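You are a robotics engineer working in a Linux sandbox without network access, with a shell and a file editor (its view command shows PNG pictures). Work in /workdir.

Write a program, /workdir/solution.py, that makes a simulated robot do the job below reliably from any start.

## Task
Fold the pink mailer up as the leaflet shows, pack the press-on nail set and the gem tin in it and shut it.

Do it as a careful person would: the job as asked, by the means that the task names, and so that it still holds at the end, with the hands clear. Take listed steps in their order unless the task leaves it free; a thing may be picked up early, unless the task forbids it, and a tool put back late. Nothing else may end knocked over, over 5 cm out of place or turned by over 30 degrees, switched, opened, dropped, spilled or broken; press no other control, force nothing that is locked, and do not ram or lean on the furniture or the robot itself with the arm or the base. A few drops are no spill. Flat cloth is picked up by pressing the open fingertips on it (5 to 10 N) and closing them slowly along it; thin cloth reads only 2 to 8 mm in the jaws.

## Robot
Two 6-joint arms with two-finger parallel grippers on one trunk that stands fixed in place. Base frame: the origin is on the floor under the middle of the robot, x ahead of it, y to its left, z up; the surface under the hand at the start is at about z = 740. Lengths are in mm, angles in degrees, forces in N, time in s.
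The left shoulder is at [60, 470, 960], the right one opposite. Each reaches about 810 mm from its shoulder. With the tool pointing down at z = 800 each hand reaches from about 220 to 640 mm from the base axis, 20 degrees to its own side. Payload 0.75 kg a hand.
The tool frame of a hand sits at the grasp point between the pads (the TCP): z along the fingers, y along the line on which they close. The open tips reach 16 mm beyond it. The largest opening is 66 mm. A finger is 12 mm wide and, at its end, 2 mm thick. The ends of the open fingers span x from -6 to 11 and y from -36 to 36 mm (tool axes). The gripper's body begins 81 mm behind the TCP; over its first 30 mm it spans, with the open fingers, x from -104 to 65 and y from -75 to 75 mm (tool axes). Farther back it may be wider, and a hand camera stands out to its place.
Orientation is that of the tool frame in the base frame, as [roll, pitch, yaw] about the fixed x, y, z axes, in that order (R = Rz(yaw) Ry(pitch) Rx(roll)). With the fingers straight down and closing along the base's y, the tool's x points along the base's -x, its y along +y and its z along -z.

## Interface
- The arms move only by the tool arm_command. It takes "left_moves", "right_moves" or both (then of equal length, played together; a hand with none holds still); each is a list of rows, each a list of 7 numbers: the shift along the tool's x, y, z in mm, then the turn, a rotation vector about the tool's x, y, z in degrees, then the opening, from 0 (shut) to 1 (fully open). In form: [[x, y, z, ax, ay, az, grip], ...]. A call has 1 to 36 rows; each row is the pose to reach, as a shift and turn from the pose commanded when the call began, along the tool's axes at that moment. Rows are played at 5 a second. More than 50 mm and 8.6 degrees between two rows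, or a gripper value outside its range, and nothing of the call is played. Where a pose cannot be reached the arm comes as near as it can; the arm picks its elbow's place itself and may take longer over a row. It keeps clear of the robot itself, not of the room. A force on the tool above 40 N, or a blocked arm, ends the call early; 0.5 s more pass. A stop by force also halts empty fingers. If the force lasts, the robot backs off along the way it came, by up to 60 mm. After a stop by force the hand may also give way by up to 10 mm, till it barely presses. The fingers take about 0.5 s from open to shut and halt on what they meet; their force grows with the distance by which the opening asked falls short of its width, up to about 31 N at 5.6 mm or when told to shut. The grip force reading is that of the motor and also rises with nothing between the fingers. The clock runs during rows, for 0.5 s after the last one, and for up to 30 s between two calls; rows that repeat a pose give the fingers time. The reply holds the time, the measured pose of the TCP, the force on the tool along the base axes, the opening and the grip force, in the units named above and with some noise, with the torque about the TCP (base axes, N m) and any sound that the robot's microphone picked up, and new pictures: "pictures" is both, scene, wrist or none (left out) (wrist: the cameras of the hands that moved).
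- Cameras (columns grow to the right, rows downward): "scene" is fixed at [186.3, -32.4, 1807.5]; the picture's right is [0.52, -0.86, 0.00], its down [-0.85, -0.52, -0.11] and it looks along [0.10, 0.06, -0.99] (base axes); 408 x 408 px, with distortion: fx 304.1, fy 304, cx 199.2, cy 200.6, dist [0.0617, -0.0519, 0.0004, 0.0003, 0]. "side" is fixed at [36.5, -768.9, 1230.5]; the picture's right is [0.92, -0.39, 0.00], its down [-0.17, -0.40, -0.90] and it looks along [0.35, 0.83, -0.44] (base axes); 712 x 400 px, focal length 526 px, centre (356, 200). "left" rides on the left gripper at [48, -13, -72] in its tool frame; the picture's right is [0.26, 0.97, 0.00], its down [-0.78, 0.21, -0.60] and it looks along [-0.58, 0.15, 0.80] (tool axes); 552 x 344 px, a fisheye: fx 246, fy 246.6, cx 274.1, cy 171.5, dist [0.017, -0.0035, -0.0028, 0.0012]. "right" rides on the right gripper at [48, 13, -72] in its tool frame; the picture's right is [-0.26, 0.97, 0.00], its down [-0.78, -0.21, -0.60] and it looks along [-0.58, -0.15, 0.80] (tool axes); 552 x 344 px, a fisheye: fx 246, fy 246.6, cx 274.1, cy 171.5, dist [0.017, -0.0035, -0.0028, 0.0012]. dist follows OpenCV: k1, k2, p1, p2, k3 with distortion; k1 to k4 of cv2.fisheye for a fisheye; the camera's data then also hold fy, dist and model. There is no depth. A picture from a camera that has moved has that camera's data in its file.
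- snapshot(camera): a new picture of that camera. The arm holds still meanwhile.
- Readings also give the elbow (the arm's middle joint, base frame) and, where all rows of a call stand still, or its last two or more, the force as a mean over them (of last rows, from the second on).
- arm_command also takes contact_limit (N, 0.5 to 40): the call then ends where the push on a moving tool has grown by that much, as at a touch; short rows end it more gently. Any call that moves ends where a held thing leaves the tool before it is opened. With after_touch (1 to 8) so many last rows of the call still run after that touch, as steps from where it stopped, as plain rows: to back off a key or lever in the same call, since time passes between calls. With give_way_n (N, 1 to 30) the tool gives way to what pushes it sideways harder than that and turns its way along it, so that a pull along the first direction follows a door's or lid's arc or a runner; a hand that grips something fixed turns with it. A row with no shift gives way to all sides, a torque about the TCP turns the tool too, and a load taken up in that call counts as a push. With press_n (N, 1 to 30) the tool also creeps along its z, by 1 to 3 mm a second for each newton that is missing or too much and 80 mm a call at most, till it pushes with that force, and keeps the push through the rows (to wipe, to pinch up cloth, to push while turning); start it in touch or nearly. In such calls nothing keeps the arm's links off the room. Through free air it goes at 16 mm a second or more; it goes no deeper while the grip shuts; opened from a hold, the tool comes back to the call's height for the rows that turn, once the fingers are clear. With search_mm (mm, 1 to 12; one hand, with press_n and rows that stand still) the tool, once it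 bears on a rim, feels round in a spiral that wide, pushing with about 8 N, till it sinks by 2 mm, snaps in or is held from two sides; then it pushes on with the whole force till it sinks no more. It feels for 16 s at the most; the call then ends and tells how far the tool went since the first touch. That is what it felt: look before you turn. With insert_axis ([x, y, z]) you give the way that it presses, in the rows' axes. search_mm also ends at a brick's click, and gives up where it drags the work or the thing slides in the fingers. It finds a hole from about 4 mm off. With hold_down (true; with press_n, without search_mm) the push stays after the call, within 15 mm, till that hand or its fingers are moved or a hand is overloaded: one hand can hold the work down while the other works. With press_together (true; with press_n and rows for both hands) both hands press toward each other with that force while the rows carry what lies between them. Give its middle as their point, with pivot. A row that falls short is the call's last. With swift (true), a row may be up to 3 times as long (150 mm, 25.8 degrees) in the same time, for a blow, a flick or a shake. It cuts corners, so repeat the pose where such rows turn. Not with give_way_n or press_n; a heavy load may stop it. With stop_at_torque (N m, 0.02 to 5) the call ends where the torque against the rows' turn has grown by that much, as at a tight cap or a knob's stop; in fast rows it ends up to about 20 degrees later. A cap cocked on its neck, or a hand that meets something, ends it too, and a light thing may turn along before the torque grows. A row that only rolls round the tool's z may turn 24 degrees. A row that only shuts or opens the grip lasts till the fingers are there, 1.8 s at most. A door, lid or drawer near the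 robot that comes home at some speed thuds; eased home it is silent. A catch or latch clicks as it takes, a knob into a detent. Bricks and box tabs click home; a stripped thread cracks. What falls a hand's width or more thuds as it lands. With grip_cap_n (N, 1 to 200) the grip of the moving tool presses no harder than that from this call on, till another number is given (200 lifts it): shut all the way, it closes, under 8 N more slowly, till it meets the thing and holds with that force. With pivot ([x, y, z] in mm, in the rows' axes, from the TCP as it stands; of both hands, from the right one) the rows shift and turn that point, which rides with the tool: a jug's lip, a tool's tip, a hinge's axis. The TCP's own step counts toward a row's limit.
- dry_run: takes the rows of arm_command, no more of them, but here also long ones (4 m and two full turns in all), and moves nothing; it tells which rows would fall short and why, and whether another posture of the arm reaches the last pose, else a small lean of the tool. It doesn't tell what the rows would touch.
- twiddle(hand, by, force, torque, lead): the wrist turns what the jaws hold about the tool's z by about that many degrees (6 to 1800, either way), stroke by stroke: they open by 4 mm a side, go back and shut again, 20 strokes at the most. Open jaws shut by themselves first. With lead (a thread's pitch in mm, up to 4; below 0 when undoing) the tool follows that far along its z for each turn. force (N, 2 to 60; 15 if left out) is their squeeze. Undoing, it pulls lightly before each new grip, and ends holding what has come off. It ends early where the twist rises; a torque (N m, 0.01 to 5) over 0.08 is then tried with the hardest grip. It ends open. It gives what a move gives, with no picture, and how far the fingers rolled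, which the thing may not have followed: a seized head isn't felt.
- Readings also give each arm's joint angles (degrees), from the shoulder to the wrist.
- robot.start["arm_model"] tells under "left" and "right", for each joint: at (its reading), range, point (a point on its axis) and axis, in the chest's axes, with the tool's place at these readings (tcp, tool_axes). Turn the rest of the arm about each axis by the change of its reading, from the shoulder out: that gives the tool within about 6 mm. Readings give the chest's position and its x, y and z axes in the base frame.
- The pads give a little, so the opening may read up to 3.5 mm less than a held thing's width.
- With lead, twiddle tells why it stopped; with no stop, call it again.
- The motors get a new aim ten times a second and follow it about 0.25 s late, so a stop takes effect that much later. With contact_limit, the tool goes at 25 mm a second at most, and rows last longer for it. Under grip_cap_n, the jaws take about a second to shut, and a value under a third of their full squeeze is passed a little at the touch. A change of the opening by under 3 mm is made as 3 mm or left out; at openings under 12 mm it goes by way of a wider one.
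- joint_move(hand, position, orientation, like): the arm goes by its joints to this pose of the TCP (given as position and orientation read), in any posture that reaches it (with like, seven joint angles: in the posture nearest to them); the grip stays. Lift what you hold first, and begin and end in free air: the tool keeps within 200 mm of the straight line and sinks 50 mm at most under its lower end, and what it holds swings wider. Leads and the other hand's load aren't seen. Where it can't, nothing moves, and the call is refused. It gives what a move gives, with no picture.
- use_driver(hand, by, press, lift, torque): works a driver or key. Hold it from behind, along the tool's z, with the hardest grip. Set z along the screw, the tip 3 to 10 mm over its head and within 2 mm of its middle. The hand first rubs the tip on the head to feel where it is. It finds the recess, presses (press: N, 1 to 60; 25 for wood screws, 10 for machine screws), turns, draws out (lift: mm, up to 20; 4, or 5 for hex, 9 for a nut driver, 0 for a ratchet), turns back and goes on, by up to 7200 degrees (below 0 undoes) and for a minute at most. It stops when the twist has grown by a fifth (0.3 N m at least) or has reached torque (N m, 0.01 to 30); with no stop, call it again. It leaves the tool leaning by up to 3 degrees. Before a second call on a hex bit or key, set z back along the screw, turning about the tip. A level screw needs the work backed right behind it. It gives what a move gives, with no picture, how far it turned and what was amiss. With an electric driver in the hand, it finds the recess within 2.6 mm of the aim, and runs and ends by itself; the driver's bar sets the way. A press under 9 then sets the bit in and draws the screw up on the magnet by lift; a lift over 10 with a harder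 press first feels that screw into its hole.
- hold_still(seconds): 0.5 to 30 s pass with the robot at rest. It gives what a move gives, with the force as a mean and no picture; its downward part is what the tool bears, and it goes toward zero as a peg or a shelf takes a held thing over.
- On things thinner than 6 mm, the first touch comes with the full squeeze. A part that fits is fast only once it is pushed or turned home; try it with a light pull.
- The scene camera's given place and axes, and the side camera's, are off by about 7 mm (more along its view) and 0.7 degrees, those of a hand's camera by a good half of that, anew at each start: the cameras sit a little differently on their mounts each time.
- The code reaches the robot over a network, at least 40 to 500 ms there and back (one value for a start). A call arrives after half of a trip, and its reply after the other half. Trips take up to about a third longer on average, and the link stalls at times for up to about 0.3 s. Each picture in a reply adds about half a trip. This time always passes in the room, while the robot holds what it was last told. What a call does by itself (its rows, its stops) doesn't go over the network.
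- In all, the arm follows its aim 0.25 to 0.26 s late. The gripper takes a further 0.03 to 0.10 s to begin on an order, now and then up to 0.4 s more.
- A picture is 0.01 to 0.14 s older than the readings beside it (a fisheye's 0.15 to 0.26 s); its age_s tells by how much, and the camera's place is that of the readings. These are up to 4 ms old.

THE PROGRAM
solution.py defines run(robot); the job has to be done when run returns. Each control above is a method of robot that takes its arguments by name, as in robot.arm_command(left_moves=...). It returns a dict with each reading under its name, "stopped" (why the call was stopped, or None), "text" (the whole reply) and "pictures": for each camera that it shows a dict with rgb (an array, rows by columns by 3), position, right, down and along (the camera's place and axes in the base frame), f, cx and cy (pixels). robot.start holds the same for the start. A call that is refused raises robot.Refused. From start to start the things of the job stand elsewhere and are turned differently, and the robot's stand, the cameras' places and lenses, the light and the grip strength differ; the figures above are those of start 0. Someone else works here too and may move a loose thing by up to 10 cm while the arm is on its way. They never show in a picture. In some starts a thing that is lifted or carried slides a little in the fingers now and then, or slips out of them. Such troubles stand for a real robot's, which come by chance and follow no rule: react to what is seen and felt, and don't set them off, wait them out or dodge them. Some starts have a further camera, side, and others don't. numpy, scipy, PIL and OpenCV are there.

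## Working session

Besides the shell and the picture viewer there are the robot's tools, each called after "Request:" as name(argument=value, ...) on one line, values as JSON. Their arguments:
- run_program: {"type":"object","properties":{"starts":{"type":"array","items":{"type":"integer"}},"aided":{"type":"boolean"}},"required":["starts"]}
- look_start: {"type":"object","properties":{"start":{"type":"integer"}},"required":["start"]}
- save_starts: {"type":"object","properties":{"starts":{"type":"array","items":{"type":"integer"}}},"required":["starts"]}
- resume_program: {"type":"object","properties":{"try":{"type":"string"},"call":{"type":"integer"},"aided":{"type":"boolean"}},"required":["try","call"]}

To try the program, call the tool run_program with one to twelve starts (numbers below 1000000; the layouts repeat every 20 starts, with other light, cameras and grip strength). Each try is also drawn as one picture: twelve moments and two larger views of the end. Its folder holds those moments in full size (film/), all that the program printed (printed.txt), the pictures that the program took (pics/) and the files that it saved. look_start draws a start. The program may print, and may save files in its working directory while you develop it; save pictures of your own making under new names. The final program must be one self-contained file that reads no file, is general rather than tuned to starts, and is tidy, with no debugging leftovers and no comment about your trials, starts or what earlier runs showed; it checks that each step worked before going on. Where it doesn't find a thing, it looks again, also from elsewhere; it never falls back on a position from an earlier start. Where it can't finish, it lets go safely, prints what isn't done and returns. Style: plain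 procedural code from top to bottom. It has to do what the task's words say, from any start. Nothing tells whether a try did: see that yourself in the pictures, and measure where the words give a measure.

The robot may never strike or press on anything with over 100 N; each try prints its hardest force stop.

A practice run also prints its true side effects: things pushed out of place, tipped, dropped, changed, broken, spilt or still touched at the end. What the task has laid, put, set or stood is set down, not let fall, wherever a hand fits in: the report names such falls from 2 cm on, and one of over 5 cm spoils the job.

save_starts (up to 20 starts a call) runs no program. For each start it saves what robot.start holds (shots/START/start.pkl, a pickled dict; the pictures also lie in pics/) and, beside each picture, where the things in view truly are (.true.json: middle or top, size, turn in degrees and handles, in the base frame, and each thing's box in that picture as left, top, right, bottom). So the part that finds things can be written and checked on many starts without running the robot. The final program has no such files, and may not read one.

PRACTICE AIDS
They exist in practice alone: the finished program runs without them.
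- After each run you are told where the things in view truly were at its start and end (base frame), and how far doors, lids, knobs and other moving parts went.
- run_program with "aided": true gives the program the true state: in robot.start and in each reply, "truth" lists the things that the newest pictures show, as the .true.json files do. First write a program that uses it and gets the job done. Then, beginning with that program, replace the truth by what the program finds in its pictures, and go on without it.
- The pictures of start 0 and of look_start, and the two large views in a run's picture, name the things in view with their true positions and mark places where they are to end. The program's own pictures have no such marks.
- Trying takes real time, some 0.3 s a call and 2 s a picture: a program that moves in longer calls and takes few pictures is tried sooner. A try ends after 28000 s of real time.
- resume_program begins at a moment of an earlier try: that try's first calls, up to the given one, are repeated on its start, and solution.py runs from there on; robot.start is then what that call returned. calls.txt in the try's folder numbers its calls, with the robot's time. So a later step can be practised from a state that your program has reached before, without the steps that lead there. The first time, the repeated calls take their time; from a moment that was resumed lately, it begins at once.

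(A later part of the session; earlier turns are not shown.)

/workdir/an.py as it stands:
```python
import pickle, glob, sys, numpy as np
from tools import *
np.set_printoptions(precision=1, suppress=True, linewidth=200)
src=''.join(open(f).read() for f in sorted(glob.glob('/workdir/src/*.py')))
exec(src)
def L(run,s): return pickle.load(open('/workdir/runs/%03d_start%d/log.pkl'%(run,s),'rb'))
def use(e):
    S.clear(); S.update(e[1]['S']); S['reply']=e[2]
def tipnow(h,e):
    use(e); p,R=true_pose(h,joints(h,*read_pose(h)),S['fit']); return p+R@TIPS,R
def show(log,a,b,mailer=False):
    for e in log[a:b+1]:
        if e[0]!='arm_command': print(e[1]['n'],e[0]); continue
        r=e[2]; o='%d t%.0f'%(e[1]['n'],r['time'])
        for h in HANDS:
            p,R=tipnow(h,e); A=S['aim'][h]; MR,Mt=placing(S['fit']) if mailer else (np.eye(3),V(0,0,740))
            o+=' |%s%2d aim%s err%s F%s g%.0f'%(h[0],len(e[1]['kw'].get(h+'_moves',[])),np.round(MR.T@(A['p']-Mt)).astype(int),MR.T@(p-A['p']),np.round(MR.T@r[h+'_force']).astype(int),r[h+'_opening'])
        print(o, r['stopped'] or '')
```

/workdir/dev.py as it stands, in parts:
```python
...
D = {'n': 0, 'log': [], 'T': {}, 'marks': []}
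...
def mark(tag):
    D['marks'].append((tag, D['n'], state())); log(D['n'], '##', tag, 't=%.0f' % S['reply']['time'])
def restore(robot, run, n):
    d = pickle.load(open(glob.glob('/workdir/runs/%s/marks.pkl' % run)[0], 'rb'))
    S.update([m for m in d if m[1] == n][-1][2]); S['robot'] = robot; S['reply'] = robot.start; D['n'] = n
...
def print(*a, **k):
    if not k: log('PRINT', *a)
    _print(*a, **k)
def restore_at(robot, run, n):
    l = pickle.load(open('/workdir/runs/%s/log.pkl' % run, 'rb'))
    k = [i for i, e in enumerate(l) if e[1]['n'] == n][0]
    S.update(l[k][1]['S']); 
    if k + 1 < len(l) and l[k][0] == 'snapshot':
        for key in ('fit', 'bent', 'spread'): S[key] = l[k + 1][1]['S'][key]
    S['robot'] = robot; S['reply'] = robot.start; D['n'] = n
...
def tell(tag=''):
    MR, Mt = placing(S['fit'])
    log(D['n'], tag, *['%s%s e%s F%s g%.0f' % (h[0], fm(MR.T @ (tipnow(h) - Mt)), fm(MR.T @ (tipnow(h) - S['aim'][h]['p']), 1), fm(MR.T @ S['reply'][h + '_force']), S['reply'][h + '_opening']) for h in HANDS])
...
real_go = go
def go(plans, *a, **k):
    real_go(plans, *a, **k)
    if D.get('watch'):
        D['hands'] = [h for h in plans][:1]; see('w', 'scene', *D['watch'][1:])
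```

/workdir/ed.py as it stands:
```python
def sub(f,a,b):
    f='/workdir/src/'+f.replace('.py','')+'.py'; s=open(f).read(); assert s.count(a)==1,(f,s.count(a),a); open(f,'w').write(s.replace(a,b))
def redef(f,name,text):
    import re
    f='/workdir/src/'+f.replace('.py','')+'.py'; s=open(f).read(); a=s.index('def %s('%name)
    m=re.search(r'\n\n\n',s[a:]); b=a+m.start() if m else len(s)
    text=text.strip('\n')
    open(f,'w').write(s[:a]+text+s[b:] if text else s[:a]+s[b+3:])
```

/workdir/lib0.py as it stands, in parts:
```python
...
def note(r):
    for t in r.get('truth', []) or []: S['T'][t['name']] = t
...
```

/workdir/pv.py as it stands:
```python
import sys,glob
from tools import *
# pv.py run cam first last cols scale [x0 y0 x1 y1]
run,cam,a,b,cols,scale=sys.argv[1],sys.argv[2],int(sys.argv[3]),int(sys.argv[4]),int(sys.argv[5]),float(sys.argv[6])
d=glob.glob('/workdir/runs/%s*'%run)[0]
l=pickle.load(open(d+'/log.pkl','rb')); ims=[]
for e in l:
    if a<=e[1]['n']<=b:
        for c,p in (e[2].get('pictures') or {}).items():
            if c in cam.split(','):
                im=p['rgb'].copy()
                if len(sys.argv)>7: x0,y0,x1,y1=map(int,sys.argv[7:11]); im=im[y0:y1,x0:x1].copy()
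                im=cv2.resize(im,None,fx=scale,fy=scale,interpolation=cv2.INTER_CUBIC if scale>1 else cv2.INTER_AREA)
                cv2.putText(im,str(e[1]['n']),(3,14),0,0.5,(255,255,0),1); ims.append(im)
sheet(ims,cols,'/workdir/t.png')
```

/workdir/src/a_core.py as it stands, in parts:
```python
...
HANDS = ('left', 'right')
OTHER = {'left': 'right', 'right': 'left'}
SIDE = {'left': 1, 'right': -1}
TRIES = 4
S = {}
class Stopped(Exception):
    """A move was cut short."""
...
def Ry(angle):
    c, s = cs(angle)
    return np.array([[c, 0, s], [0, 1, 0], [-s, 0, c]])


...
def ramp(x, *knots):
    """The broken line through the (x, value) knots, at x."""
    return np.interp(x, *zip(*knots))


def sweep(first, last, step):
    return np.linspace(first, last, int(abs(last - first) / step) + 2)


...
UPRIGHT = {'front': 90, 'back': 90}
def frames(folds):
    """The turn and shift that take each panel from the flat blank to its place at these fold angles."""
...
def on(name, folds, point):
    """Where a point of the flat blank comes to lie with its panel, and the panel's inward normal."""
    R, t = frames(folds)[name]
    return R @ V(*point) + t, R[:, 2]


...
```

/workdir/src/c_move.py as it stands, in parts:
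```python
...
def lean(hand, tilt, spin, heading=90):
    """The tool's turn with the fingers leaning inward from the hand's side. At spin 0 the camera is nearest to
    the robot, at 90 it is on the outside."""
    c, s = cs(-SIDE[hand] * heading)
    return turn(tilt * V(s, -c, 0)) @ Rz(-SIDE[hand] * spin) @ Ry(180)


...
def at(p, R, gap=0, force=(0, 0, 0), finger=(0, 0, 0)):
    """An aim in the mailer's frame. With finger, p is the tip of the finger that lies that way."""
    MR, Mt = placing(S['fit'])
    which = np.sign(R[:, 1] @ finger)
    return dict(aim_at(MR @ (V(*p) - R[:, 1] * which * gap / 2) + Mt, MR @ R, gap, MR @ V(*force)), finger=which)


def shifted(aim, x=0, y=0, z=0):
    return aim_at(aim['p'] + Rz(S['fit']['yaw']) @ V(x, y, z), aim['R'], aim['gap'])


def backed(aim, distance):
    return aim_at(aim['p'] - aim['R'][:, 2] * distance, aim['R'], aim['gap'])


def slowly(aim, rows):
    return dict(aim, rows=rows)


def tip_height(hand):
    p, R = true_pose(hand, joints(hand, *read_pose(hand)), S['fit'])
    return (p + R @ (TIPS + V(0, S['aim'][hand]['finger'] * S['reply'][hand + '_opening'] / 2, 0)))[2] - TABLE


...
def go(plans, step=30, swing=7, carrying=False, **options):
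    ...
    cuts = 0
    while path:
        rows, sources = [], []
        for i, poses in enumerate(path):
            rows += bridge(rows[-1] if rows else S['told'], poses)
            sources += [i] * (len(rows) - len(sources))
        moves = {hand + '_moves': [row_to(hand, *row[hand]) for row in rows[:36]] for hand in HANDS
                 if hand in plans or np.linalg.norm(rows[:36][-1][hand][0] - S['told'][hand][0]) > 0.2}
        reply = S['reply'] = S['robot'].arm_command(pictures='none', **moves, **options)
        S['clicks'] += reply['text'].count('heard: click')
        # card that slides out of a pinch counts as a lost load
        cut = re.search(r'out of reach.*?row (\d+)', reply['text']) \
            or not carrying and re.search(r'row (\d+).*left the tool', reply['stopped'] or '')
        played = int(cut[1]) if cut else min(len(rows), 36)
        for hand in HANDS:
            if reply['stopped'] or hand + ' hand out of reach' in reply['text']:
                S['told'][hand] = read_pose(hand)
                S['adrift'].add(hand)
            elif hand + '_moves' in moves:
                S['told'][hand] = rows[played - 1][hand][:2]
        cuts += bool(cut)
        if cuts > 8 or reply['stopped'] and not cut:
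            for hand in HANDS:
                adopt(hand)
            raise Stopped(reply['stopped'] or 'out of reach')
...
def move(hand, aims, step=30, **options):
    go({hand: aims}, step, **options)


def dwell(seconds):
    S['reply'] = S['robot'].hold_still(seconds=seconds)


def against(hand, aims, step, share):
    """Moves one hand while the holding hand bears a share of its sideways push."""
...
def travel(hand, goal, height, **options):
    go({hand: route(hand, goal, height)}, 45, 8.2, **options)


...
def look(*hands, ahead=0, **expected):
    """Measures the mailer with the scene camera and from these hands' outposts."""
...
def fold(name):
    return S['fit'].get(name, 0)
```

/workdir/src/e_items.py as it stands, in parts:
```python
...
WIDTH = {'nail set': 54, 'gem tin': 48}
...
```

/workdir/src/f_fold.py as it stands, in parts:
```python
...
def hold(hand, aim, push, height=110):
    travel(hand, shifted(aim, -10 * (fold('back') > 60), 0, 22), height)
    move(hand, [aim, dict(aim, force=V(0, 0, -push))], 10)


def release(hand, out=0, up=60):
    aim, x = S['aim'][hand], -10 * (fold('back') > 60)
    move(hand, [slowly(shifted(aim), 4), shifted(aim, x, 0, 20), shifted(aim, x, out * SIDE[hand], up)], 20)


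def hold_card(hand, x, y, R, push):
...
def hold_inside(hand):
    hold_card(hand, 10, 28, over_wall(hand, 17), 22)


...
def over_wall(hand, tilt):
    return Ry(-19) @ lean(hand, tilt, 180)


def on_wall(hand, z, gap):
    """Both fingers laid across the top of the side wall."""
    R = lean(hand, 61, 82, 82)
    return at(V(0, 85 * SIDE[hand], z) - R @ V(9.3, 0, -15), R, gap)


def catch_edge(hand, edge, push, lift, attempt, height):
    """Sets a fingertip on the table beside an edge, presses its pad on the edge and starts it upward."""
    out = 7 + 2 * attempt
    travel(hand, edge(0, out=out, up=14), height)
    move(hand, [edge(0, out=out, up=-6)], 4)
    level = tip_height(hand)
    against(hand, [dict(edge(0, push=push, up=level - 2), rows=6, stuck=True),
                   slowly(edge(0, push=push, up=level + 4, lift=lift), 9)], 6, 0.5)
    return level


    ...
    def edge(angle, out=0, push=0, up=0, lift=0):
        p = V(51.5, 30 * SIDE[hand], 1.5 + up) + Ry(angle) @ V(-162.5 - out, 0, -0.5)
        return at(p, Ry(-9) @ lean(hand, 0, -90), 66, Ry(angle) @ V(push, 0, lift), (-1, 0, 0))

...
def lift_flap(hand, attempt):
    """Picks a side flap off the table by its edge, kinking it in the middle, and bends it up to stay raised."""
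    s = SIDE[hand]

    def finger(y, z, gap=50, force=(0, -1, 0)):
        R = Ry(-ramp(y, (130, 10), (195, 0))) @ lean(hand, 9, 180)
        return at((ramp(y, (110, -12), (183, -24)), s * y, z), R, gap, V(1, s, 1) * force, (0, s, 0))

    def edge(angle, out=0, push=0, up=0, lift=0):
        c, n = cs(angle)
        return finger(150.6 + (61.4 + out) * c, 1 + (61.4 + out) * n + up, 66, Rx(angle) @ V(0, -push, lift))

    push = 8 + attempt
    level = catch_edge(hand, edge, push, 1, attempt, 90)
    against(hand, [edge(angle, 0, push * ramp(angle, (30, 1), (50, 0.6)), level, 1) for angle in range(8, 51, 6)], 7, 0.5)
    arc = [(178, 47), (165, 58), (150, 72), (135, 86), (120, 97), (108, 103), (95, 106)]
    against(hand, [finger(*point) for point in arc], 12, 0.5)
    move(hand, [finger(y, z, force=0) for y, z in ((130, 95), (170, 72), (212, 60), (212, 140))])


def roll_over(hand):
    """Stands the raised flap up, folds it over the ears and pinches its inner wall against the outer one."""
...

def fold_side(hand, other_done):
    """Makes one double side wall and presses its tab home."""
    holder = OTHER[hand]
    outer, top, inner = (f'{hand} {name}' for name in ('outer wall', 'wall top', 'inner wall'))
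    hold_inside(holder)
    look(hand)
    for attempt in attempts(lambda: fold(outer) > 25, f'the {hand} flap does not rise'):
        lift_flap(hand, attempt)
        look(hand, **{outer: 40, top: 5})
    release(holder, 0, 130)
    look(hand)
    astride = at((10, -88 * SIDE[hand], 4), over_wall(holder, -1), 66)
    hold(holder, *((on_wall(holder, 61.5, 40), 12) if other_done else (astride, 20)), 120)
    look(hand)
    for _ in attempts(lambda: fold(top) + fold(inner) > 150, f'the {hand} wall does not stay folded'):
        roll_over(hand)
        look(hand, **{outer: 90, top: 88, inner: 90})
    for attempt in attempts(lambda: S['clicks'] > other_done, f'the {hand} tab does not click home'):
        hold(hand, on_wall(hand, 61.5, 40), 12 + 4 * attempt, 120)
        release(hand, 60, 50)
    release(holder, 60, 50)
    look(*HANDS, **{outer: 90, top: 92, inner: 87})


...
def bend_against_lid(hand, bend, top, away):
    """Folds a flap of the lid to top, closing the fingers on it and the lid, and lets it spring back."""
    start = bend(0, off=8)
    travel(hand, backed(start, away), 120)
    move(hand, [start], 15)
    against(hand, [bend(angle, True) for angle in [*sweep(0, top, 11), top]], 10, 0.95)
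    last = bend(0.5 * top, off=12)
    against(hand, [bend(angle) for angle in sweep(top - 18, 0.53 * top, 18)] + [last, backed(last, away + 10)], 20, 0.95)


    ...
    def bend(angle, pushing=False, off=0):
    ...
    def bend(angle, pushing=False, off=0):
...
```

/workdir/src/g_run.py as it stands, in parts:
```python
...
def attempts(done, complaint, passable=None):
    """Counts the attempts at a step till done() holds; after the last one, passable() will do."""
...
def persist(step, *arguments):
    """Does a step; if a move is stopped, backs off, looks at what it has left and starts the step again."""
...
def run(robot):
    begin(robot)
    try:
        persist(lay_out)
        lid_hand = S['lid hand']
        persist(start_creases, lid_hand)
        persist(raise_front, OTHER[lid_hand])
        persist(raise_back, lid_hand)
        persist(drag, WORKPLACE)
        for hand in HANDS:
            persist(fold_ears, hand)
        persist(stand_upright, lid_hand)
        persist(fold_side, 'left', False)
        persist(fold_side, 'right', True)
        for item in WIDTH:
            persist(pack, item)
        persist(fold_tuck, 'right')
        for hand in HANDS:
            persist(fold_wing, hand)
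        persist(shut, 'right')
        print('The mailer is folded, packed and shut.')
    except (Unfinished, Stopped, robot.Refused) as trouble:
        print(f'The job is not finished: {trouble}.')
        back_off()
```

```bash
cd /workdir && cat > /tmp/p.py <<'EOF'
import sys; sys.path.insert(0,'/workdir')
from ed import *
sub('c_move',"""        reply = S['reply'] = S['robot'].arm_command(pictures='none', **moves, **options)
        S['clicks'] += reply['text'].count('heard: click')
""","""        reply = note(S['robot'].arm_command(pictures='none', **moves, **options))
""")
sub('c_move',"def go(plans,","""def note(reply):
    S['reply'] = reply
    S['clicks'] += reply['text'].count('heard: click')
    return reply


def go(plans,""")
sub('c_move',"S['reply'] = S['robot'].hold_still(seconds=seconds)","note(S['robot'].hold_still(seconds=seconds))")
sub('f_fold',"""    move(hand, [edge(0, out=out, up=-6)], 4)
    level = tip_height(hand)
    against(hand, [dict(edge(0, push=push, up=level - 2), rows=6, stuck=True),""","""    move(hand, [edge(0, out=out, up=-5, lift=-7)], 4)
    level = tip_height(hand)
    against(hand, [dict(edge(0, push=push + 1, up=level - 2, lift=-2), rows=6, stuck=True),""")
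sub('f_fold',"arc = [(178, 47), (165, 58), (150, 72), (135, 86), (120, 97), (108, 103), (95, 106)]","arc = [(178, 44), (165, 49), (152, 58), (138, 71), (123, 85), (108, 95), (95, 100)]")
sub('f_fold',"push = 8 + attempt","push = 9 + attempt")
redef('f_fold','release','''
def release(hand, out=0, up=60):
    aim, x = S['aim'][hand], -10 * (fold('back') > 60)
    move(hand, [slowly(shifted(aim), 4), shifted(aim, x, 0, 20), shifted(aim, x, out * SIDE[hand], up)], 20)
''')
redef('f_fold','fold_side','''
def settle(**folds):
    """Takes folds that are locked out of the measuring."""
    folds = {name.replace('_', ' '): angle for name, angle in folds.items()}
    S['fit'].update(folds)
    S['bent'] = [name for name in S['bent'] if name not in folds]


def fold_side(hand):
    """Makes one double side wall and presses its tab home."""
    holder = OTHER[hand]
    outer, top, inner = (f'{hand} {name}' for name in ('outer wall', 'wall top', 'inner wall'))
    if fold(outer) < 25:
        hold_inside(holder)
        look(hand)
        for attempt in attempts(lambda: fold(outer) > 22, f'the {hand} flap does not rise'):
            lift_flap(hand, attempt)
            look(hand, **{outer: 34, top: 20})
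        release(holder, 0, 130)
    if fold(f'{holder} outer wall') > 80:
        hold(holder, on_wall(holder, 61.5, 40), 12, 120)
    else:
        hold(holder, at((10, -88 * SIDE[hand], 4), over_wall(holder, -1), 66), 20, 120)
    look(hand)
    clicks = S['clicks']
    for _ in attempts(lambda: fold(outer) > 80, f'the {hand} wall does not stay folded'):
        roll_over(hand)
        look(hand, **{outer: 90, top: 85, inner: 94})
    for attempt in range(TRIES):
        hold(hand, on_wall(hand, 61.5, 40), 13 + 4 * attempt, 120)
        release(hand, 60, 50)
        if S['clicks'] > clicks:
            break
    release(holder, 0, 90)
    look(*HANDS, **{outer: 90, top: 93, inner: 86})
    if fold(outer) < 80:
        raise Stopped(f'the {hand} wall sprang open')
    settle(**{outer: 90, top: 93, inner: 86, f'{hand} front ear': 90, f'{hand} back ear': 90})
''')
sub('g_run',"""        persist(fold_side, 'left', False)
        persist(fold_side, 'right', True)
""","""        for hand in HANDS:
            persist(fold_side, hand)
""")
sub('f_fold',"""    against(hand, [bend(angle, True) for angle in [*sweep(0, top, 11), top]], 10, 0.95)
""","""    against(hand, [bend(angle, True) for angle in [*sweep(0, top, 11), top]], 10, 0.95)
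    dwell(6)
""")
EOF
python3 /tmp/p.py; grep -n "S\['bent'\]" src/*.py; cat > x2.py <<'EOF'
def main(robot):
    restore_at(robot,'075_start11',434); hand='right'
    hold(hand, on_wall(hand, 61.5, 40), 13, 120); release(hand,60,50); release('left',0,90)
    look(*HANDS)
    for hand in HANDS:
        outer, top, inner = (f'{hand} {name}' for name in ('outer wall', 'wall top', 'inner wall'))
        settle(**{outer: 90, top: 93, inner: 86, f'{hand} front ear': 90, f'{hand} back ear': 90})
    look(*HANDS)
    for item in WIDTH:
        persist(pack, item)
    persist(fold_tuck, 'right')
    for hand in HANDS:
        persist(fold_wing, hand)
    persist(shut, 'right')
    mark('end')
EOF
./mk x2.py; cat runs/075_start11/calls.txt | tail -22
```

```text
src/b_see.py:154:    for yaw in range(-60, 61, 4) if S['bent'] else range(-180, 180, 4):
src/b_see.py:182:    S['bent'] += [name for name in expected if name not in S['bent']]
src/b_see.py:183:    names = ['x', 'y', 'yaw', *S['bent']]
src/b_see.py:184:    spread = np.diag(V(8, 8, 3, *[8 if name in expected else 3 for name in S['bent']]) ** 2)
src/b_see.py:191:            for name in S['bent'] if lost else expected:
src/d_prep.py:90:        flat = [(0, 175)] + [(-78, 108), (78, 108), (155, 100)] * (not S['bent'])
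src/f_fold.py:307:    S['bent'] = [name for name in S['bent'] if name not in folds]
425 1083.3 s arm_command
426 1083.4 s snapshot
427 1088.0 s hold_still
428 1090.0 s arm_command
429 1090.1 s snapshot
430 1092.4 s arm_command
431 1092.5 s snapshot
432 1096.7 s arm_command
433 1096.8 s snapshot
434 1097.0 s snapshot
435 1101.6 s arm_command
436 1103.8 s arm_command
437 1106.4 s arm_command
438 1108.6 s arm_command
439 1111.0 s arm_command
440 1113.6 s arm_command
441 1115.8 s arm_command
442 1118.4 s arm_command
443 1121.1 s arm_command
444 1123.2 s arm_command
445 1126.3 s arm_command
446 1128.9 s arm_command
```

Request:
resume_program(try="075_start11", call=434, aided=true)

```text
start 11: the program ran to its end; ended at 1396 s after 137 calls; force stops 0; side effects: none; picture: runs/076_start11/film.png
truly, at the start (base frame, mm): pink mailer middle [355.0, -54.0, 741.0], turned -56.0 degrees; press-on nail set middle [300.0, -265.0, 748.0], turned 140.0 degrees; pink mailer inside top [358.0, -52.0, 743.0], turned -56.0 degrees; gem tin middle [278.0, 295.0, 748.0], turned -71.0 degrees; pink mailer left back ear middle [361.0, 79.0, 741.0], turned to 0.0 degrees (shut 90.0, open 0.0); pink mailer left inner wall middle [252.0, 97.0, 741.0], turned to -0.0 degrees (shut 90.0, open 0.0); pink mailer left wall top middle [270.0, 70.0, 741.0], turned to -0.0 degrees (shut 90.0, open 0.0); pink mailer left outer wall middle [289.0, 43.0, 741.0], turned to -0.0 degrees (shut 90.0, open 0.0); pink mailer left lid wing middle [433.0, 117.0, 741.0], turned to 0.0 degrees (shut 90.0, open 0.0); pink mailer right front ear middle [349.0, -188.0, 741.0], turned to -0.0 degrees (shut 90.0, open 0.0); pink mailer right outer wall middle [421.0, -152.0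, 741.0], turned to -0.0 degrees (shut 90.0, open 0.0); pink mailer right wall top middle [440.0, -179.0, 741.0], turned to -0.0 degrees (shut 90.0, open 0.0); pink mailer right inner wall middle [458.0, -206.0, 741.0], turned to -0.0 degrees (shut 90.0, open 0.0); pink mailer back wall middle [422.0, -9.0, 741.0], turned to -0.0 degrees (shut 90.0, open 0.0); pink mailer left front ear middle [229.0, -10.0, 741.0], turned to -0.0 degrees (shut 90.0, open 0.0); pink mailer front wall middle [288.0, -100.0, 741.0], turned to 0.0 degrees (shut 90.0, open 0.0)
truly, at the end (base frame, mm): pink mailer middle [392.0, -22.0, 741.0], turned -93.0 degrees; press-on nail set middle [396.0, -59.0, 751.0], turned 178.0 degrees; gem tin middle [397.0, 17.0, 752.0], turned -147.0 degrees; pink mailer right lid wing middle [387.0, -99.0, 818.0], turned to 91.6 degrees (shut 90.0, open 0.0); pink mailer right wall top middle [388.0, -107.0, 800.0], turned to 94.2 degrees (shut 90.0, open 0.0); pink mailer right outer wall middle [388.0, -111.0, 771.0], turned to 89.6 degrees (shut 90.0, open 0.0); pink mailer right back ear middle [417.0, -109.0, 769.0], turned to 89.8 degrees (shut 90.0, open 0.0); pink mailer right inner wall middle [388.0, -104.0, 771.0], turned to 85.1 degrees (shut 90.0, open 0.0); pink mailer right front ear middle [360.0, -106.0, 769.0], turned to 89.6 degrees (shut 90.0, open 0.0); pink mailer left lid wing middle [395.0, 54.0, 818.0], turned to 91.0 degrees (shut 90.0, open 0.0); pink mailer left wall top middle [397.0, 63.0, 800.0], turned to 94.2 degrees (shut 90.0, open 0.0); pink mailer left outer wall middle [397.0, 66.0, 771.0], turned to 89.6 degrees (shut 90.0, open 0.0); pink mailer left back ear middle [425.0, 61.0, 769.0], turned to 90.0 degrees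 (shut 90.0, open 0.0); pink mailer left inner wall middle [397.0, 59.0, 771.0], turned to 85.1 degrees (shut 90.0, open 0.0); pink mailer left front ear middle [368.0, 64.0, 769.0], turned to 90.0 degrees (shut 90.0, open 0.0); pink mailer lid middle [406.0, -23.0, 834.0], turned to 47.2 degrees (shut 90.0, open 0.0)
truly, parts that move: pink mailer left back ear turns from 90 (shut) to 0 (open) degrees: 0 at the start, 0 to 100.1 on the way, 90 at the end; pink mailer left inner wall turns from 90 (shut) to 0 (open) degrees: -0 at the start, -1.1 to 110.3 on the way, 85.1 at the end; pink mailer left wall top turns from 90 (shut) to 0 (open) degrees: -0 at the start, -0.3 to 98.8 on the way, 94.2 at the end; pink mailer left outer wall turns from 90 (shut) to 0 (open) degrees: -0 at the start, -0 to 90.5 on the way, 89.6 at the end; pink mailer left lid wing turns from 90 (shut) to 0 (open) degrees: 0 at the start, 0 to 155.2 on the way, 91 at the end; pink mailer right front ear turns from 90 (shut) to 0 (open) degrees: -0 at the start, -0 to 95.6 on the way, 89.6 at the end; pink mailer right outer wall turns from 90 (shut) to 0 (open) degrees: -0 at the start, -0 to 90.4 on the way, 89.6 at the end; pink mailer right wall top turns from 90 (shut) to 0 (open) degrees: -0 at the start, -0 to 99 on the way, 94.2 at the end
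```

```bash
cd /workdir && ./lg 076 | cut -c1-190
```

```text
== 076_start11
442 see slr (403 -4 -1)e(-3.0 0.6 -0.0) lfe=95/90 lbe=101/90 lwt=70/94 liw=96/85 rfe=95/90 row=86/90 rwt=77/94 d0.01
446 see slr (403 -4 -1)e(-2.9 0.9 -0.0) d0.01
446 ## pack nail set t=1115
448 item s nail (317 -359 748) None
450 item l nail (317 -359 748) None
452 item r nail (317 -359 748) e(-0.5 2.8)a0
454 item r nail (317 -359 748) e(-1.0 3.1)a-0
461 see sl (403 -4 -1)e(-3.0 1.0 0.3) d0.01
463 item r nail (409 -41 832) e(-1.9 4.1)a-3
467 item r nail (415 -40 751) e(-3.3 3.1)a-4
472 see slr (408 -2 -1)e(-2.8 1.2 0.6) d0.01
472 ## pack gem tin t=1156
474 item s gem  (278 295 748) e(-0.0 2.9)
476 item l gem  (278 295 748) e(-1.1 2.4)
483 see sr (408 -3 -1)e(-2.9 0.5 0.7) d0.01
485 item l gem  (414 33 833) e(-1.0 0.7)
489 item l gem  (416 35 752) e(-1.5 1.1)
494 see slr (408 -2 -1)e(-2.8 1.3 0.6) d0.01
494 ## fold_tuck right t=1193
500 see sr (409 -2 -1)e(-3.1 0.5 0.9) l=3/-0 d0.01
509 see sr (411 -5 -1)e(-3.0 0.5 0.6) l=3/0 t=76/79 d0.02
515 see slr (411 -4 -1)e(-2.8 1.1 0.6) l=5/0 t=76/79 d0.02
515 ## fold_wing left t=1244
521 see sl (411 -2 -2)e(-3.3 3.0 -0.1) b=87/90 l=4/0 t=76/79 d0.05
530 see sl (412 -2 -1)e(-2.3 2.9 0.6) l=1/0 t=76/79 lwi=94/91 d0.01
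535 see slr (412 -3 -2)e(-2.5 1.6 0.4) t=76/79 d0.01
535 ## fold_wing right t=1303
542 see sr (413 -5 -2)e(-2.1 0.3 -0.3) l=4/0 t=75/79 d0.02
551 see sr (412 -5 -3)e(-1.9 0.5 -0.4) l=1/-0 t=75/79 rwi=96/92 d0.01
556 see slr (412 -5 -3)e(-2.8 1.6 -0.2) t=75/79 rwi=96/92 d0.01
556 ## shut right t=1363
561 see sr (412 -6 -3)e(-2.8 0.8 -0.5) t=74/79 rwi=96/92 d0.01
571 see slr (391 -21 -3)e(-1.4 1.3 0.5) f=87/91 l=48/47 t=71/73 lwi=124/91 rwi=120/92 d0.02
571 ## end t=1396
```

```bash
cd /workdir && python3 -c "
from an import *
l=L(76,11)
I={e[1]['n']:i for i,e in enumerate(l)}
show(l,I[557],I[569],True)
" | cut -c1-170; python3 pv.py 076 left,right 467 571 4 0.8; ls runs/076_start11/film
```

```text
557 t1368 |l20 aim[-15  88  85] err[ 1.1 -0.2  1.9] F[-8  5  3] g0 |r 0 aim[  -1 -240  135] err[-2.4  0.3  0.5] F[ 5  3 -2] g66 
558 t1371 |l 9 aim[-5 88 63] err[ -1.4   5.  -14.1] F[ 3 -3  4] g0 |r 0 aim[  -1 -240  135] err[-2.5  0.3  0.6] F[ 5  3 -2] g66 
559 t1372 |l 0 aim[-5 88 63] err[ -1.6   5.2 -14.5] F[ 2 -1  3] g0 |r 5 aim[   0 -240  135] err[-4.   0.2  0.8] F[-4 -3 -2] g66 
560 snapshot
561 snapshot
562 t1376 |l 0 aim[-5 88 63] err[ -2.    5.6 -15.4] F[ 1 -1  3] g0 |r11 aim[ 37 -19 221] err[-4.3  1.2 -2.7] F[ -8 -10  -2] g35 
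563 t1377 |l 0 aim[-5 88 63] err[ -2.1   5.7 -15.7] F[0 0 3] g0 |r 4 aim[ 44   0 181] err[-0.  -1.1 -3.4] F[ -8 -10  -1] g35 
564 t1382 |l 0 aim[-5 88 63] err[ -2.5   6.3 -16.7] F[0 0 3] g0 |r20 aim[-27   0  81] err[-1.6  0.9  1. ] F[1 1 7] g37 
565 t1386 |l 0 aim[-5 88 63] err[ -2.7   6.6 -17.2] F[-1 -1  2] g0 |r16 aim[-54   0  46] err[ 4.  -1.8  2.3] F[ 0  3 16] g66 
566 t1388 |l 0 aim[-5 88 63] err[ -2.9   6.8 -17.2] F[0 0 2] g0 |r10 aim[-64 -60 106] err[ 1.3 -1.1 -2.4] F[ 3  9 -3] g66 
567 t1391 |l10 aim[-15 148 123] err[0.7 0.3 1.5] F[ 9 -5 -3] g0 |r 0 aim[-64 -60 106] err[ 0.5 -2.3 -2.1] F[ 3  9 -4] g66 
568 t1396 |l21 aim[  0 240 135] err[-0.6  0.5  2.9] F[-1  1 -5] g66 |r21 aim[   0 -240  135] err[-1.9  1.1  0.6] F[-7 -4  0] g66 
569 snapshot
00_799s.png
01_886s.png
02_1041s.png
03_1113s.png
04_1118s.png
05_1159s.png
06_1193s.png
07_1244s.png
08_1292s.png
09_1319s.png
10_1373s.png
11_1396s.png
```

View /workdir/runs/076_start11/film.png

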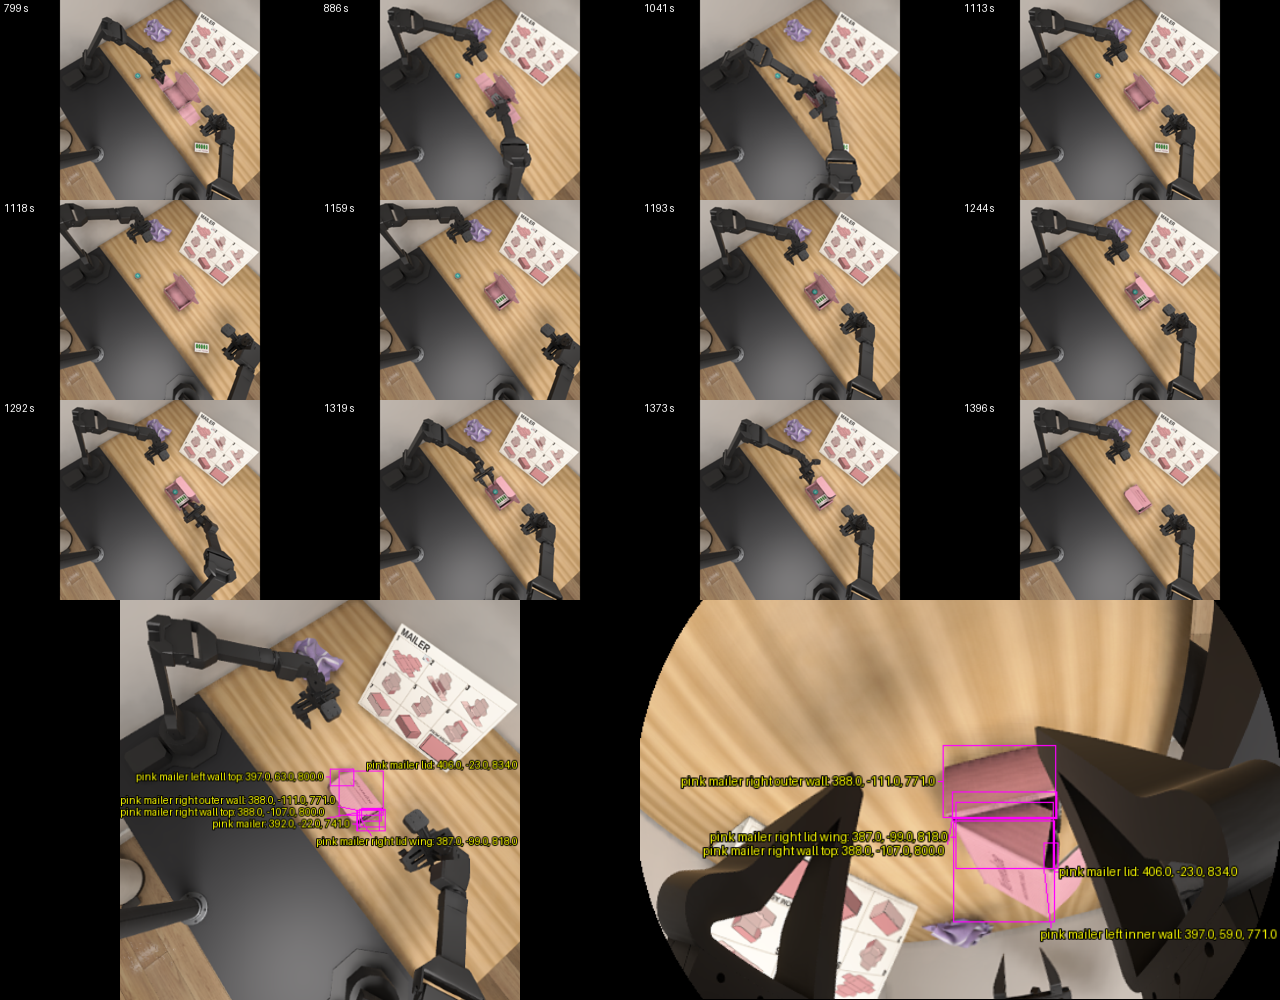

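```bash
cd /workdir && cat > x2.py <<'EOF'
def main(robot):
    restore(robot,'076_start11',556); hand='right'; holder='left'
    def lead(lid, tuck, off=0, wider=0, push=0):
        folds = dict(UPRIGHT, lid=lid, tuck=tuck)
        back = Ry(-ramp(lid, (0, 10), (66, 28)))
        across, down, along = back[:, 0], -back[:, 2], frames(folds)['lid'][0][:, 0]
        near, edge = on('tuck', folds, (239, 0, -1 - off))[0], on('lid', folds, (210, 0, 0))[0]
        far = edge + along * ((near - edge) @ down) / (along @ down)
        gap = max((far - near) @ across, (edge - near) @ across) + off
        return at(near + across * gap, back @ lean(hand, ramp(lid, (0, 25), (40, 12)), 90), min(66, gap + wider),
                  (0, 0, -push), (1, 0, 0))
    def press(lid, push):
        p, normal = on('lid', dict(UPRIGHT, lid=lid), (186.7, 0, -1))
        return at(p, Ry(-28) @ lean(hand, 12, 90), 66, normal * push, (1, 0, 0))
    hold(holder, at((-15, 81 * SIDE[holder], 63), lean(holder, 50, 0)), 15, 90); tell('held')
    look(hand); mark('held')
    start = lead(0, fold('tuck'), off=8)
    travel(hand, backed(start, 45), 200)
    D['watch']=(1,'left','right')
    move(hand, [start], 15)
    for part in (((0, 80), (5, 92), (12, 104)), ((18, 110), (25, 113), (35, 113)), ((45, 113), (53, 113)), ((60, 112), (66, 110))):
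        move(hand, [lead(lid, tuck, push=ramp(lid, (0, 2), (5, 5), (20, 1))) for lid, tuck in part], 8)
    move(hand, [slowly(lead(66, 110, wider=40, push=1), 4), press(70, 1.5), press(76, 1.5)],7)
    move(hand, [press(82, 1.5), press(90, 3)], 7)
    move(hand, [slowly(press(91, 10), 4)], 7); mark('pressed')
    release(hand, 60)
EOF
./mk x2.py
```

```text
(no output)
```

Request:
resume_program(try="076_start11", call=556, aided=true)

```text
start 11: the program ran to its end; ended at 1395 s after 42 calls; force stops 0; side effects: order box flap is still touched; order box left roll is still touched; picture: runs/077_start11/film.png
truly, at the start (base frame, mm): pink mailer middle [355.0, -54.0, 741.0], turned -56.0 degrees; press-on nail set middle [300.0, -265.0, 748.0], turned 140.0 degrees; pink mailer inside top [358.0, -52.0, 743.0], turned -56.0 degrees; gem tin middle [278.0, 295.0, 748.0], turned -71.0 degrees; pink mailer left back ear middle [361.0, 79.0, 741.0], turned to 0.0 degrees (shut 90.0, open 0.0); pink mailer left inner wall middle [252.0, 97.0, 741.0], turned to -0.0 degrees (shut 90.0, open 0.0); pink mailer left wall top middle [270.0, 70.0, 741.0], turned to -0.0 degrees (shut 90.0, open 0.0); pink mailer left outer wall middle [289.0, 43.0, 741.0], turned to -0.0 degrees (shut 90.0, open 0.0); pink mailer left lid wing middle [433.0, 117.0, 741.0], turned to 0.0 degrees (shut 90.0, open 0.0); pink mailer right front ear middle [349.0, -188.0, 741.0], turned to -0.0 degrees (shut 90.0, open 0.0); pink mailer right outer wall middle [421.0, -152.0, 741.0], turned to -0.0 degrees (shut 90.0, open 0.0); pink mailer right wall top middle [440.0, -179.0, 741.0], turned to -0.0 degrees (shut 90.0, open 0.0); pink mailer right inner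 wall middle [458.0, -206.0, 741.0], turned to -0.0 degrees (shut 90.0, open 0.0); pink mailer back wall middle [422.0, -9.0, 741.0], turned to -0.0 degrees (shut 90.0, open 0.0); pink mailer left front ear middle [229.0, -10.0, 741.0], turned to -0.0 degrees (shut 90.0, open 0.0); pink mailer front wall middle [288.0, -100.0, 741.0], turned to 0.0 degrees (shut 90.0, open 0.0)
truly, at the end (base frame, mm): pink mailer middle [411.0, -8.0, 741.0], turned -95.0 degrees; press-on nail set middle [412.0, -46.0, 751.0], turned 176.0 degrees; pink mailer inside top [415.0, -8.0, 743.0], turned -95.0 degrees; gem tin middle [417.0, 29.0, 752.0], turned -150.0 degrees; pink mailer left wall top middle [419.0, 77.0, 800.0], turned to 94.7 degrees (shut 90.0, open 0.0); pink mailer left lid wing middle [416.0, 69.0, 814.0], turned to 91.1 degrees (shut 90.0, open 0.0); pink mailer left outer wall middle [419.0, 80.0, 771.0], turned to 89.7 degrees (shut 90.0, open 0.0); pink mailer left inner wall middle [419.0, 73.0, 771.0], turned to 84.6 degrees (shut 90.0, open 0.0); pink mailer tuck flap middle [359.0, -3.0, 849.0], turned to 64.0 degrees (shut 90.0, open 0.0); pink mailer right lid wing middle [402.0, -83.0, 814.0], turned to 91.7 degrees (shut 90.0, open 0.0); pink mailer right wall top middle [403.0, -92.0, 800.0], turned to 94.2 degrees (shut 90.0, open 0.0); pink mailer lid middle [422.0, -9.0, 831.0], turned to 51.9 degrees (shut 90.0, open 0.0); pink mailer right front ear middle [375.0, -90.0, 769.0], turned to 89.6 degrees (shut 90.0, open 0.0); pink mailer front wall middle [360.0, -3.0, 771.0], turned to 90.6 degrees (shut 90.0, open 0.0); pink mailer right inner wall middle [404.0, -89.0, 771.0], turned to 85.1 degrees (shut 90.0, open 0.0); pink mailer right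 outer wall middle [403.0, -96.0, 771.0], turned to 89.6 degrees (shut 90.0, open 0.0)
truly, parts that move: pink mailer left back ear turns from 90 (shut) to 0 (open) degrees: 0 at the start, 0 to 0 on the way, 0 at the end; pink mailer left inner wall turns from 90 (shut) to 0 (open) degrees: -0 at the start, -0 to 85.1 on the way, 84.6 at the end; pink mailer left wall top turns from 90 (shut) to 0 (open) degrees: -0 at the start, -0 to 94.7 on the way, 94.7 at the end; pink mailer left outer wall turns from 90 (shut) to 0 (open) degrees: -0 at the start, -0 to 90.4 on the way, 89.7 at the end; pink mailer left lid wing turns from 90 (shut) to 0 (open) degrees: 0 at the start, 0 to 155.2 on the way, 91.1 at the end; pink mailer right front ear turns from 90 (shut) to 0 (open) degrees: -0 at the start, -0 to 89.9 on the way, 89.6 at the end; pink mailer right outer wall turns from 90 (shut) to 0 (open) degrees: -0 at the start, -0 to 90.4 on the way, 89.6 at the end; pink mailer right wall top turns from 90 (shut) to 0 (open) degrees: -0 at the start, -0 to 94.7 on the way, 94.2 at the end
```

```bash
cd /workdir && ./lg 077 | sed 's/ l[fb]e=[0-9]*//g; s/ r[fb]e=[0-9]*//g; s/ [lr][oi]w=[0-9]*//g; s/ [lr]wt=[0-9]*//g' | cut -c1-190; python3 pv.py 077 left,right 562 600 6 0.58
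```

```text
== 077_start11
558 held l(-13 81 60) e(2.1 0.3 -2.6) F(-4 1 13) g0 r(-4 -240 135) e(-2.3 0.3 0.5) F(5 2 -2) g66
561 see sr (412 -6 -3)e(-2.8 0.9 -0.3) t=74/79 rwi=96/92 d0.01
561 ## held t=1373
566 w R(44 -1 178) e(-0 -1 -2) F(-8 -12 -1) | f=90 b=90 t=79 lwi=91 rwi=92 | (415 -7 741) -3.0
570 w R(18 -2 147) e(0 -2 -4) F(8 10 1) | f=90 b=91 l=11 t=108 lwi=91 rwi=92 | (415 -7 741) -3.0
574 w R(-6 -1 126) e(3 -1 2) F(2 1 7) | f=90 b=91 l=31 t=111 lwi=91 rwi=92 | (415 -7 741) -3.0
578 w R(-23 1 101) e(-0 1 1) F(0 1 6) | f=90 b=91 l=50 t=110 lwi=91 rwi=92 | (415 -7 741) -3.0
582 w R(-29 1 82) e(-2 1 1) F(1 2 5) | f=90 b=91 l=64 t=106 lwi=91 rwi=92 | (415 -7 741) -3.0
586 w R(-39 -1 71) e(12 -1 5) F(5 1 6) | f=90 b=91 l=63 t=88 lwi=91 rwi=92 | (411 -8 741) -5.0
590 w R(-49 -3 49) e(4 -3 1) F(0 -7 8) | f=91 b=91 l=84 t=63 lwi=91 rwi=92 | (411 -8 741) -5.0
594 w R(-49 -3 48) e(5 -3 1) F(-0 -2 16) | f=91 b=91 l=86 t=57 lwi=91 rwi=92 | (411 -8 741) -5.0
594 ## pressed t=1392
598 w R(-63 -60 104) e(0 0 -2) F(3 10 -3) | f=91 b=91 l=52 t=64 lwi=91 rwi=92 | (411 -8 741) -5.0
```

View /workdir/t.png

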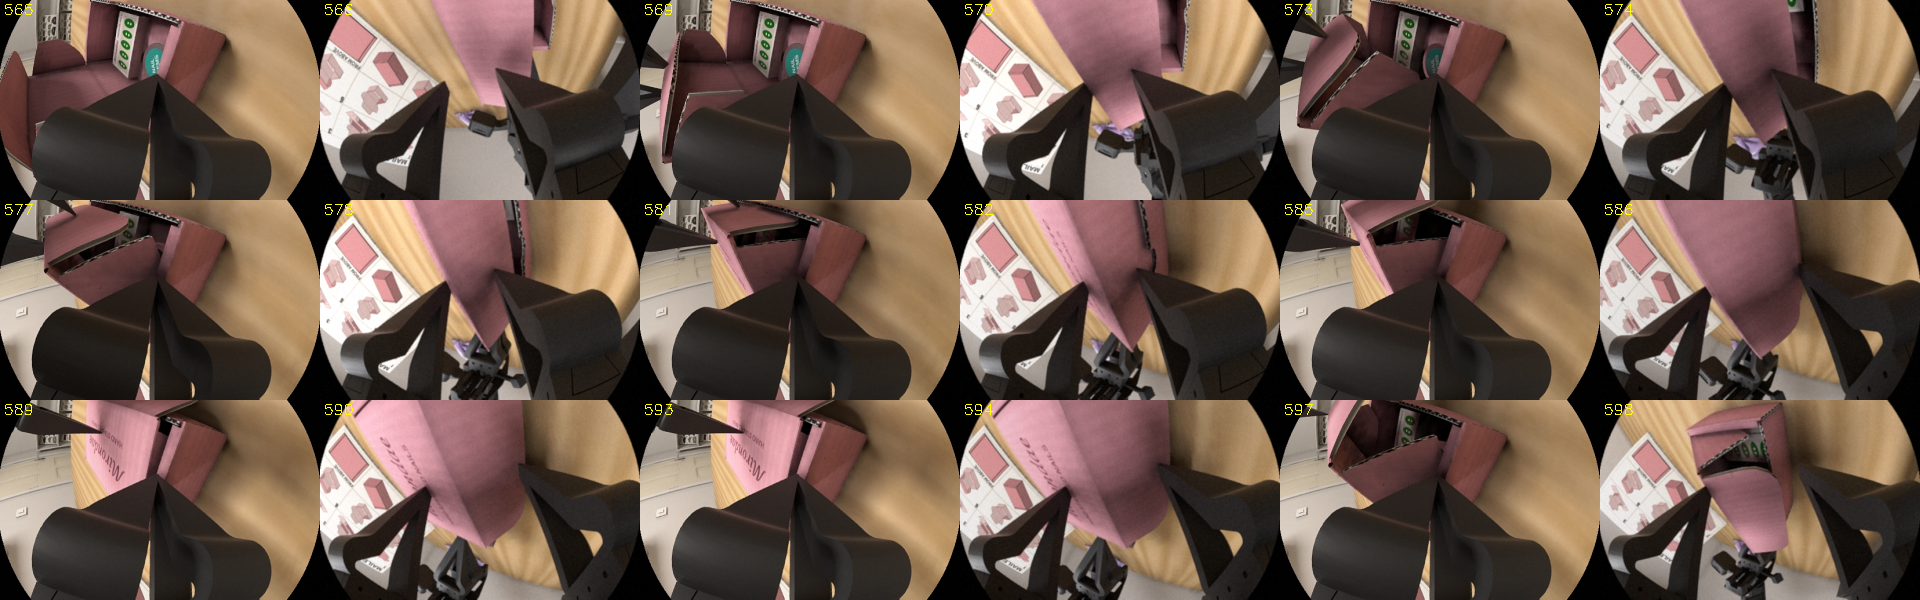

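```bash
cd /workdir && python3 pv.py 077 left,right 577 586 2 1.5 60 0 500 260; python3 -c "
from an import *
import json
l=L(77,11)
for e in l:
    if e[1]['n'] in (578,582,586):
        for t in e[2]['truth']:
            if any(k in t['name'] for k in ('tuck','front wall','mailer lid','back wall')) or t['name']=='pink mailer': print(e[1]['n'],{k:v for k,v in t.items() if k not in ('box','boxes')})
" | cut -c1-420
```

```text
578 {'name': 'pink mailer', 'centre': [415.0, -7.0, 741.0], 'size': [176.0, 103.0, 3.0], 'yaw': -93.0, 'tilt': 0, 'foot_top_z': [740.0, 743.0]}
578 {'name': 'pink mailer tuck flap', 'centre': [379.0, -4.0, 838.0], 'handles': [[373.0, -4.0, 821.0]], 'moves': 'turns', 'axis': [-0.06, -1.0, 0.0], 'pivot': [387.0, -5.0, 863.0], 'now': 109.7, 'shut_open': [90.0, 0.0]}
578 {'name': 'pink mailer lid', 'centre': [426.0, -7.0, 832.0], 'moves': 'turns', 'axis': [-0.06, -1.0, 0.0], 'pivot': [465.0, -10.0, 800.0], 'now': 50.1, 'shut_open': [90.0, 0.0]}
578 {'name': 'pink mailer front wall', 'centre': [363.0, -3.0, 771.0], 'moves': 'turns', 'axis': [0.06, 1.0, 0.0], 'pivot': [363.0, -3.0, 741.0], 'now': 89.5, 'shut_open': [90.0, 0.0]}
578 {'name': 'pink mailer back wall', 'centre': [465.0, -10.0, 771.0], 'moves': 'turns', 'axis': [-0.06, -1.0, 0.0], 'pivot': [466.0, -10.0, 741.0], 'now': 91.3, 'shut_open': [90.0, 0.0]}
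582 {'name': 'pink mailer', 'centre': [415.0, -7.0, 741.0], 'size': [176.0, 103.0, 3.0], 'yaw': -93.0, 'tilt': 0, 'foot_top_z': [740.0, 743.0]}
582 {'name': 'pink mailer tuck flap', 'centre': [371.0, -4.0, 817.0], 'handles': [[368.0, -4.0, 799.0]], 'moves': 'turns', 'axis': [-0.06, -1.0, 0.0], 'pivot': [375.0, -4.0, 843.0], 'now': 105.8, 'shut_open': [90.0, 0.0]}
582 {'name': 'pink mailer lid', 'centre': [420.0, -7.0, 822.0], 'moves': 'turns', 'axis': [-0.06, -1.0, 0.0], 'pivot': [465.0, -10.0, 800.0], 'now': 63.5, 'shut_open': [90.0, 0.0]}
582 {'name': 'pink mailer front wall', 'centre': [363.0, -3.0, 771.0], 'moves': 'turns', 'axis': [0.06, 1.0, 0.0], 'pivot': [363.0, -3.0, 741.0], 'now': 89.5, 'shut_open': [90.0, 0.0]}
582 {'name': 'pink mailer back wall', 'centre': [466.0, -10.0, 771.0], 'moves': 'turns', 'axis': [-0.06, -1.0, 0.0], 'pivot': [466.0, -10.0, 741.0], 'now': 91.3, 'shut_open': [90.0, 0.0]}
586 {'name': 'pink mailer', 'centre': [411.0, -8.0, 741.0], 'size': [176.0, 103.0, 3.0], 'yaw': -95.0, 'tilt': 0, 'foot_top_z': [740.0, 743.0]}
586 {'name': 'pink mailer tuck flap', 'centre': [360.0, -3.0, 820.0], 'handles': [[351.0, -2.0, 804.0]], 'moves': 'turns', 'axis': [-0.09, -1.0, 0.0], 'pivot': [372.0, -4.0, 843.0], 'now': 87.9, 'shut_open': [90.0, 0.0]}
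586 {'name': 'pink mailer lid', 'centre': [416.0, -8.0, 822.0], 'moves': 'turns', 'axis': [-0.09, -1.0, 0.0], 'pivot': [461.0, -12.0, 800.0], 'now': 63.4, 'shut_open': [90.0, 0.0]}
586 {'name': 'pink mailer front wall', 'centre': [360.0, -3.0, 771.0], 'moves': 'turns', 'axis': [0.09, 1.0, 0.0], 'pivot': [360.0, -3.0, 741.0], 'now': 89.5, 'shut_open': [90.0, 0.0]}
586 {'name': 'pink mailer back wall', 'centre': [462.0, -12.0, 771.0], 'moves': 'turns', 'axis': [-0.09, -1.0, 0.0], 'pivot': [463.0, -12.0, 741.0], 'now': 91.3, 'shut_open': [90.0, 0.0]}
```

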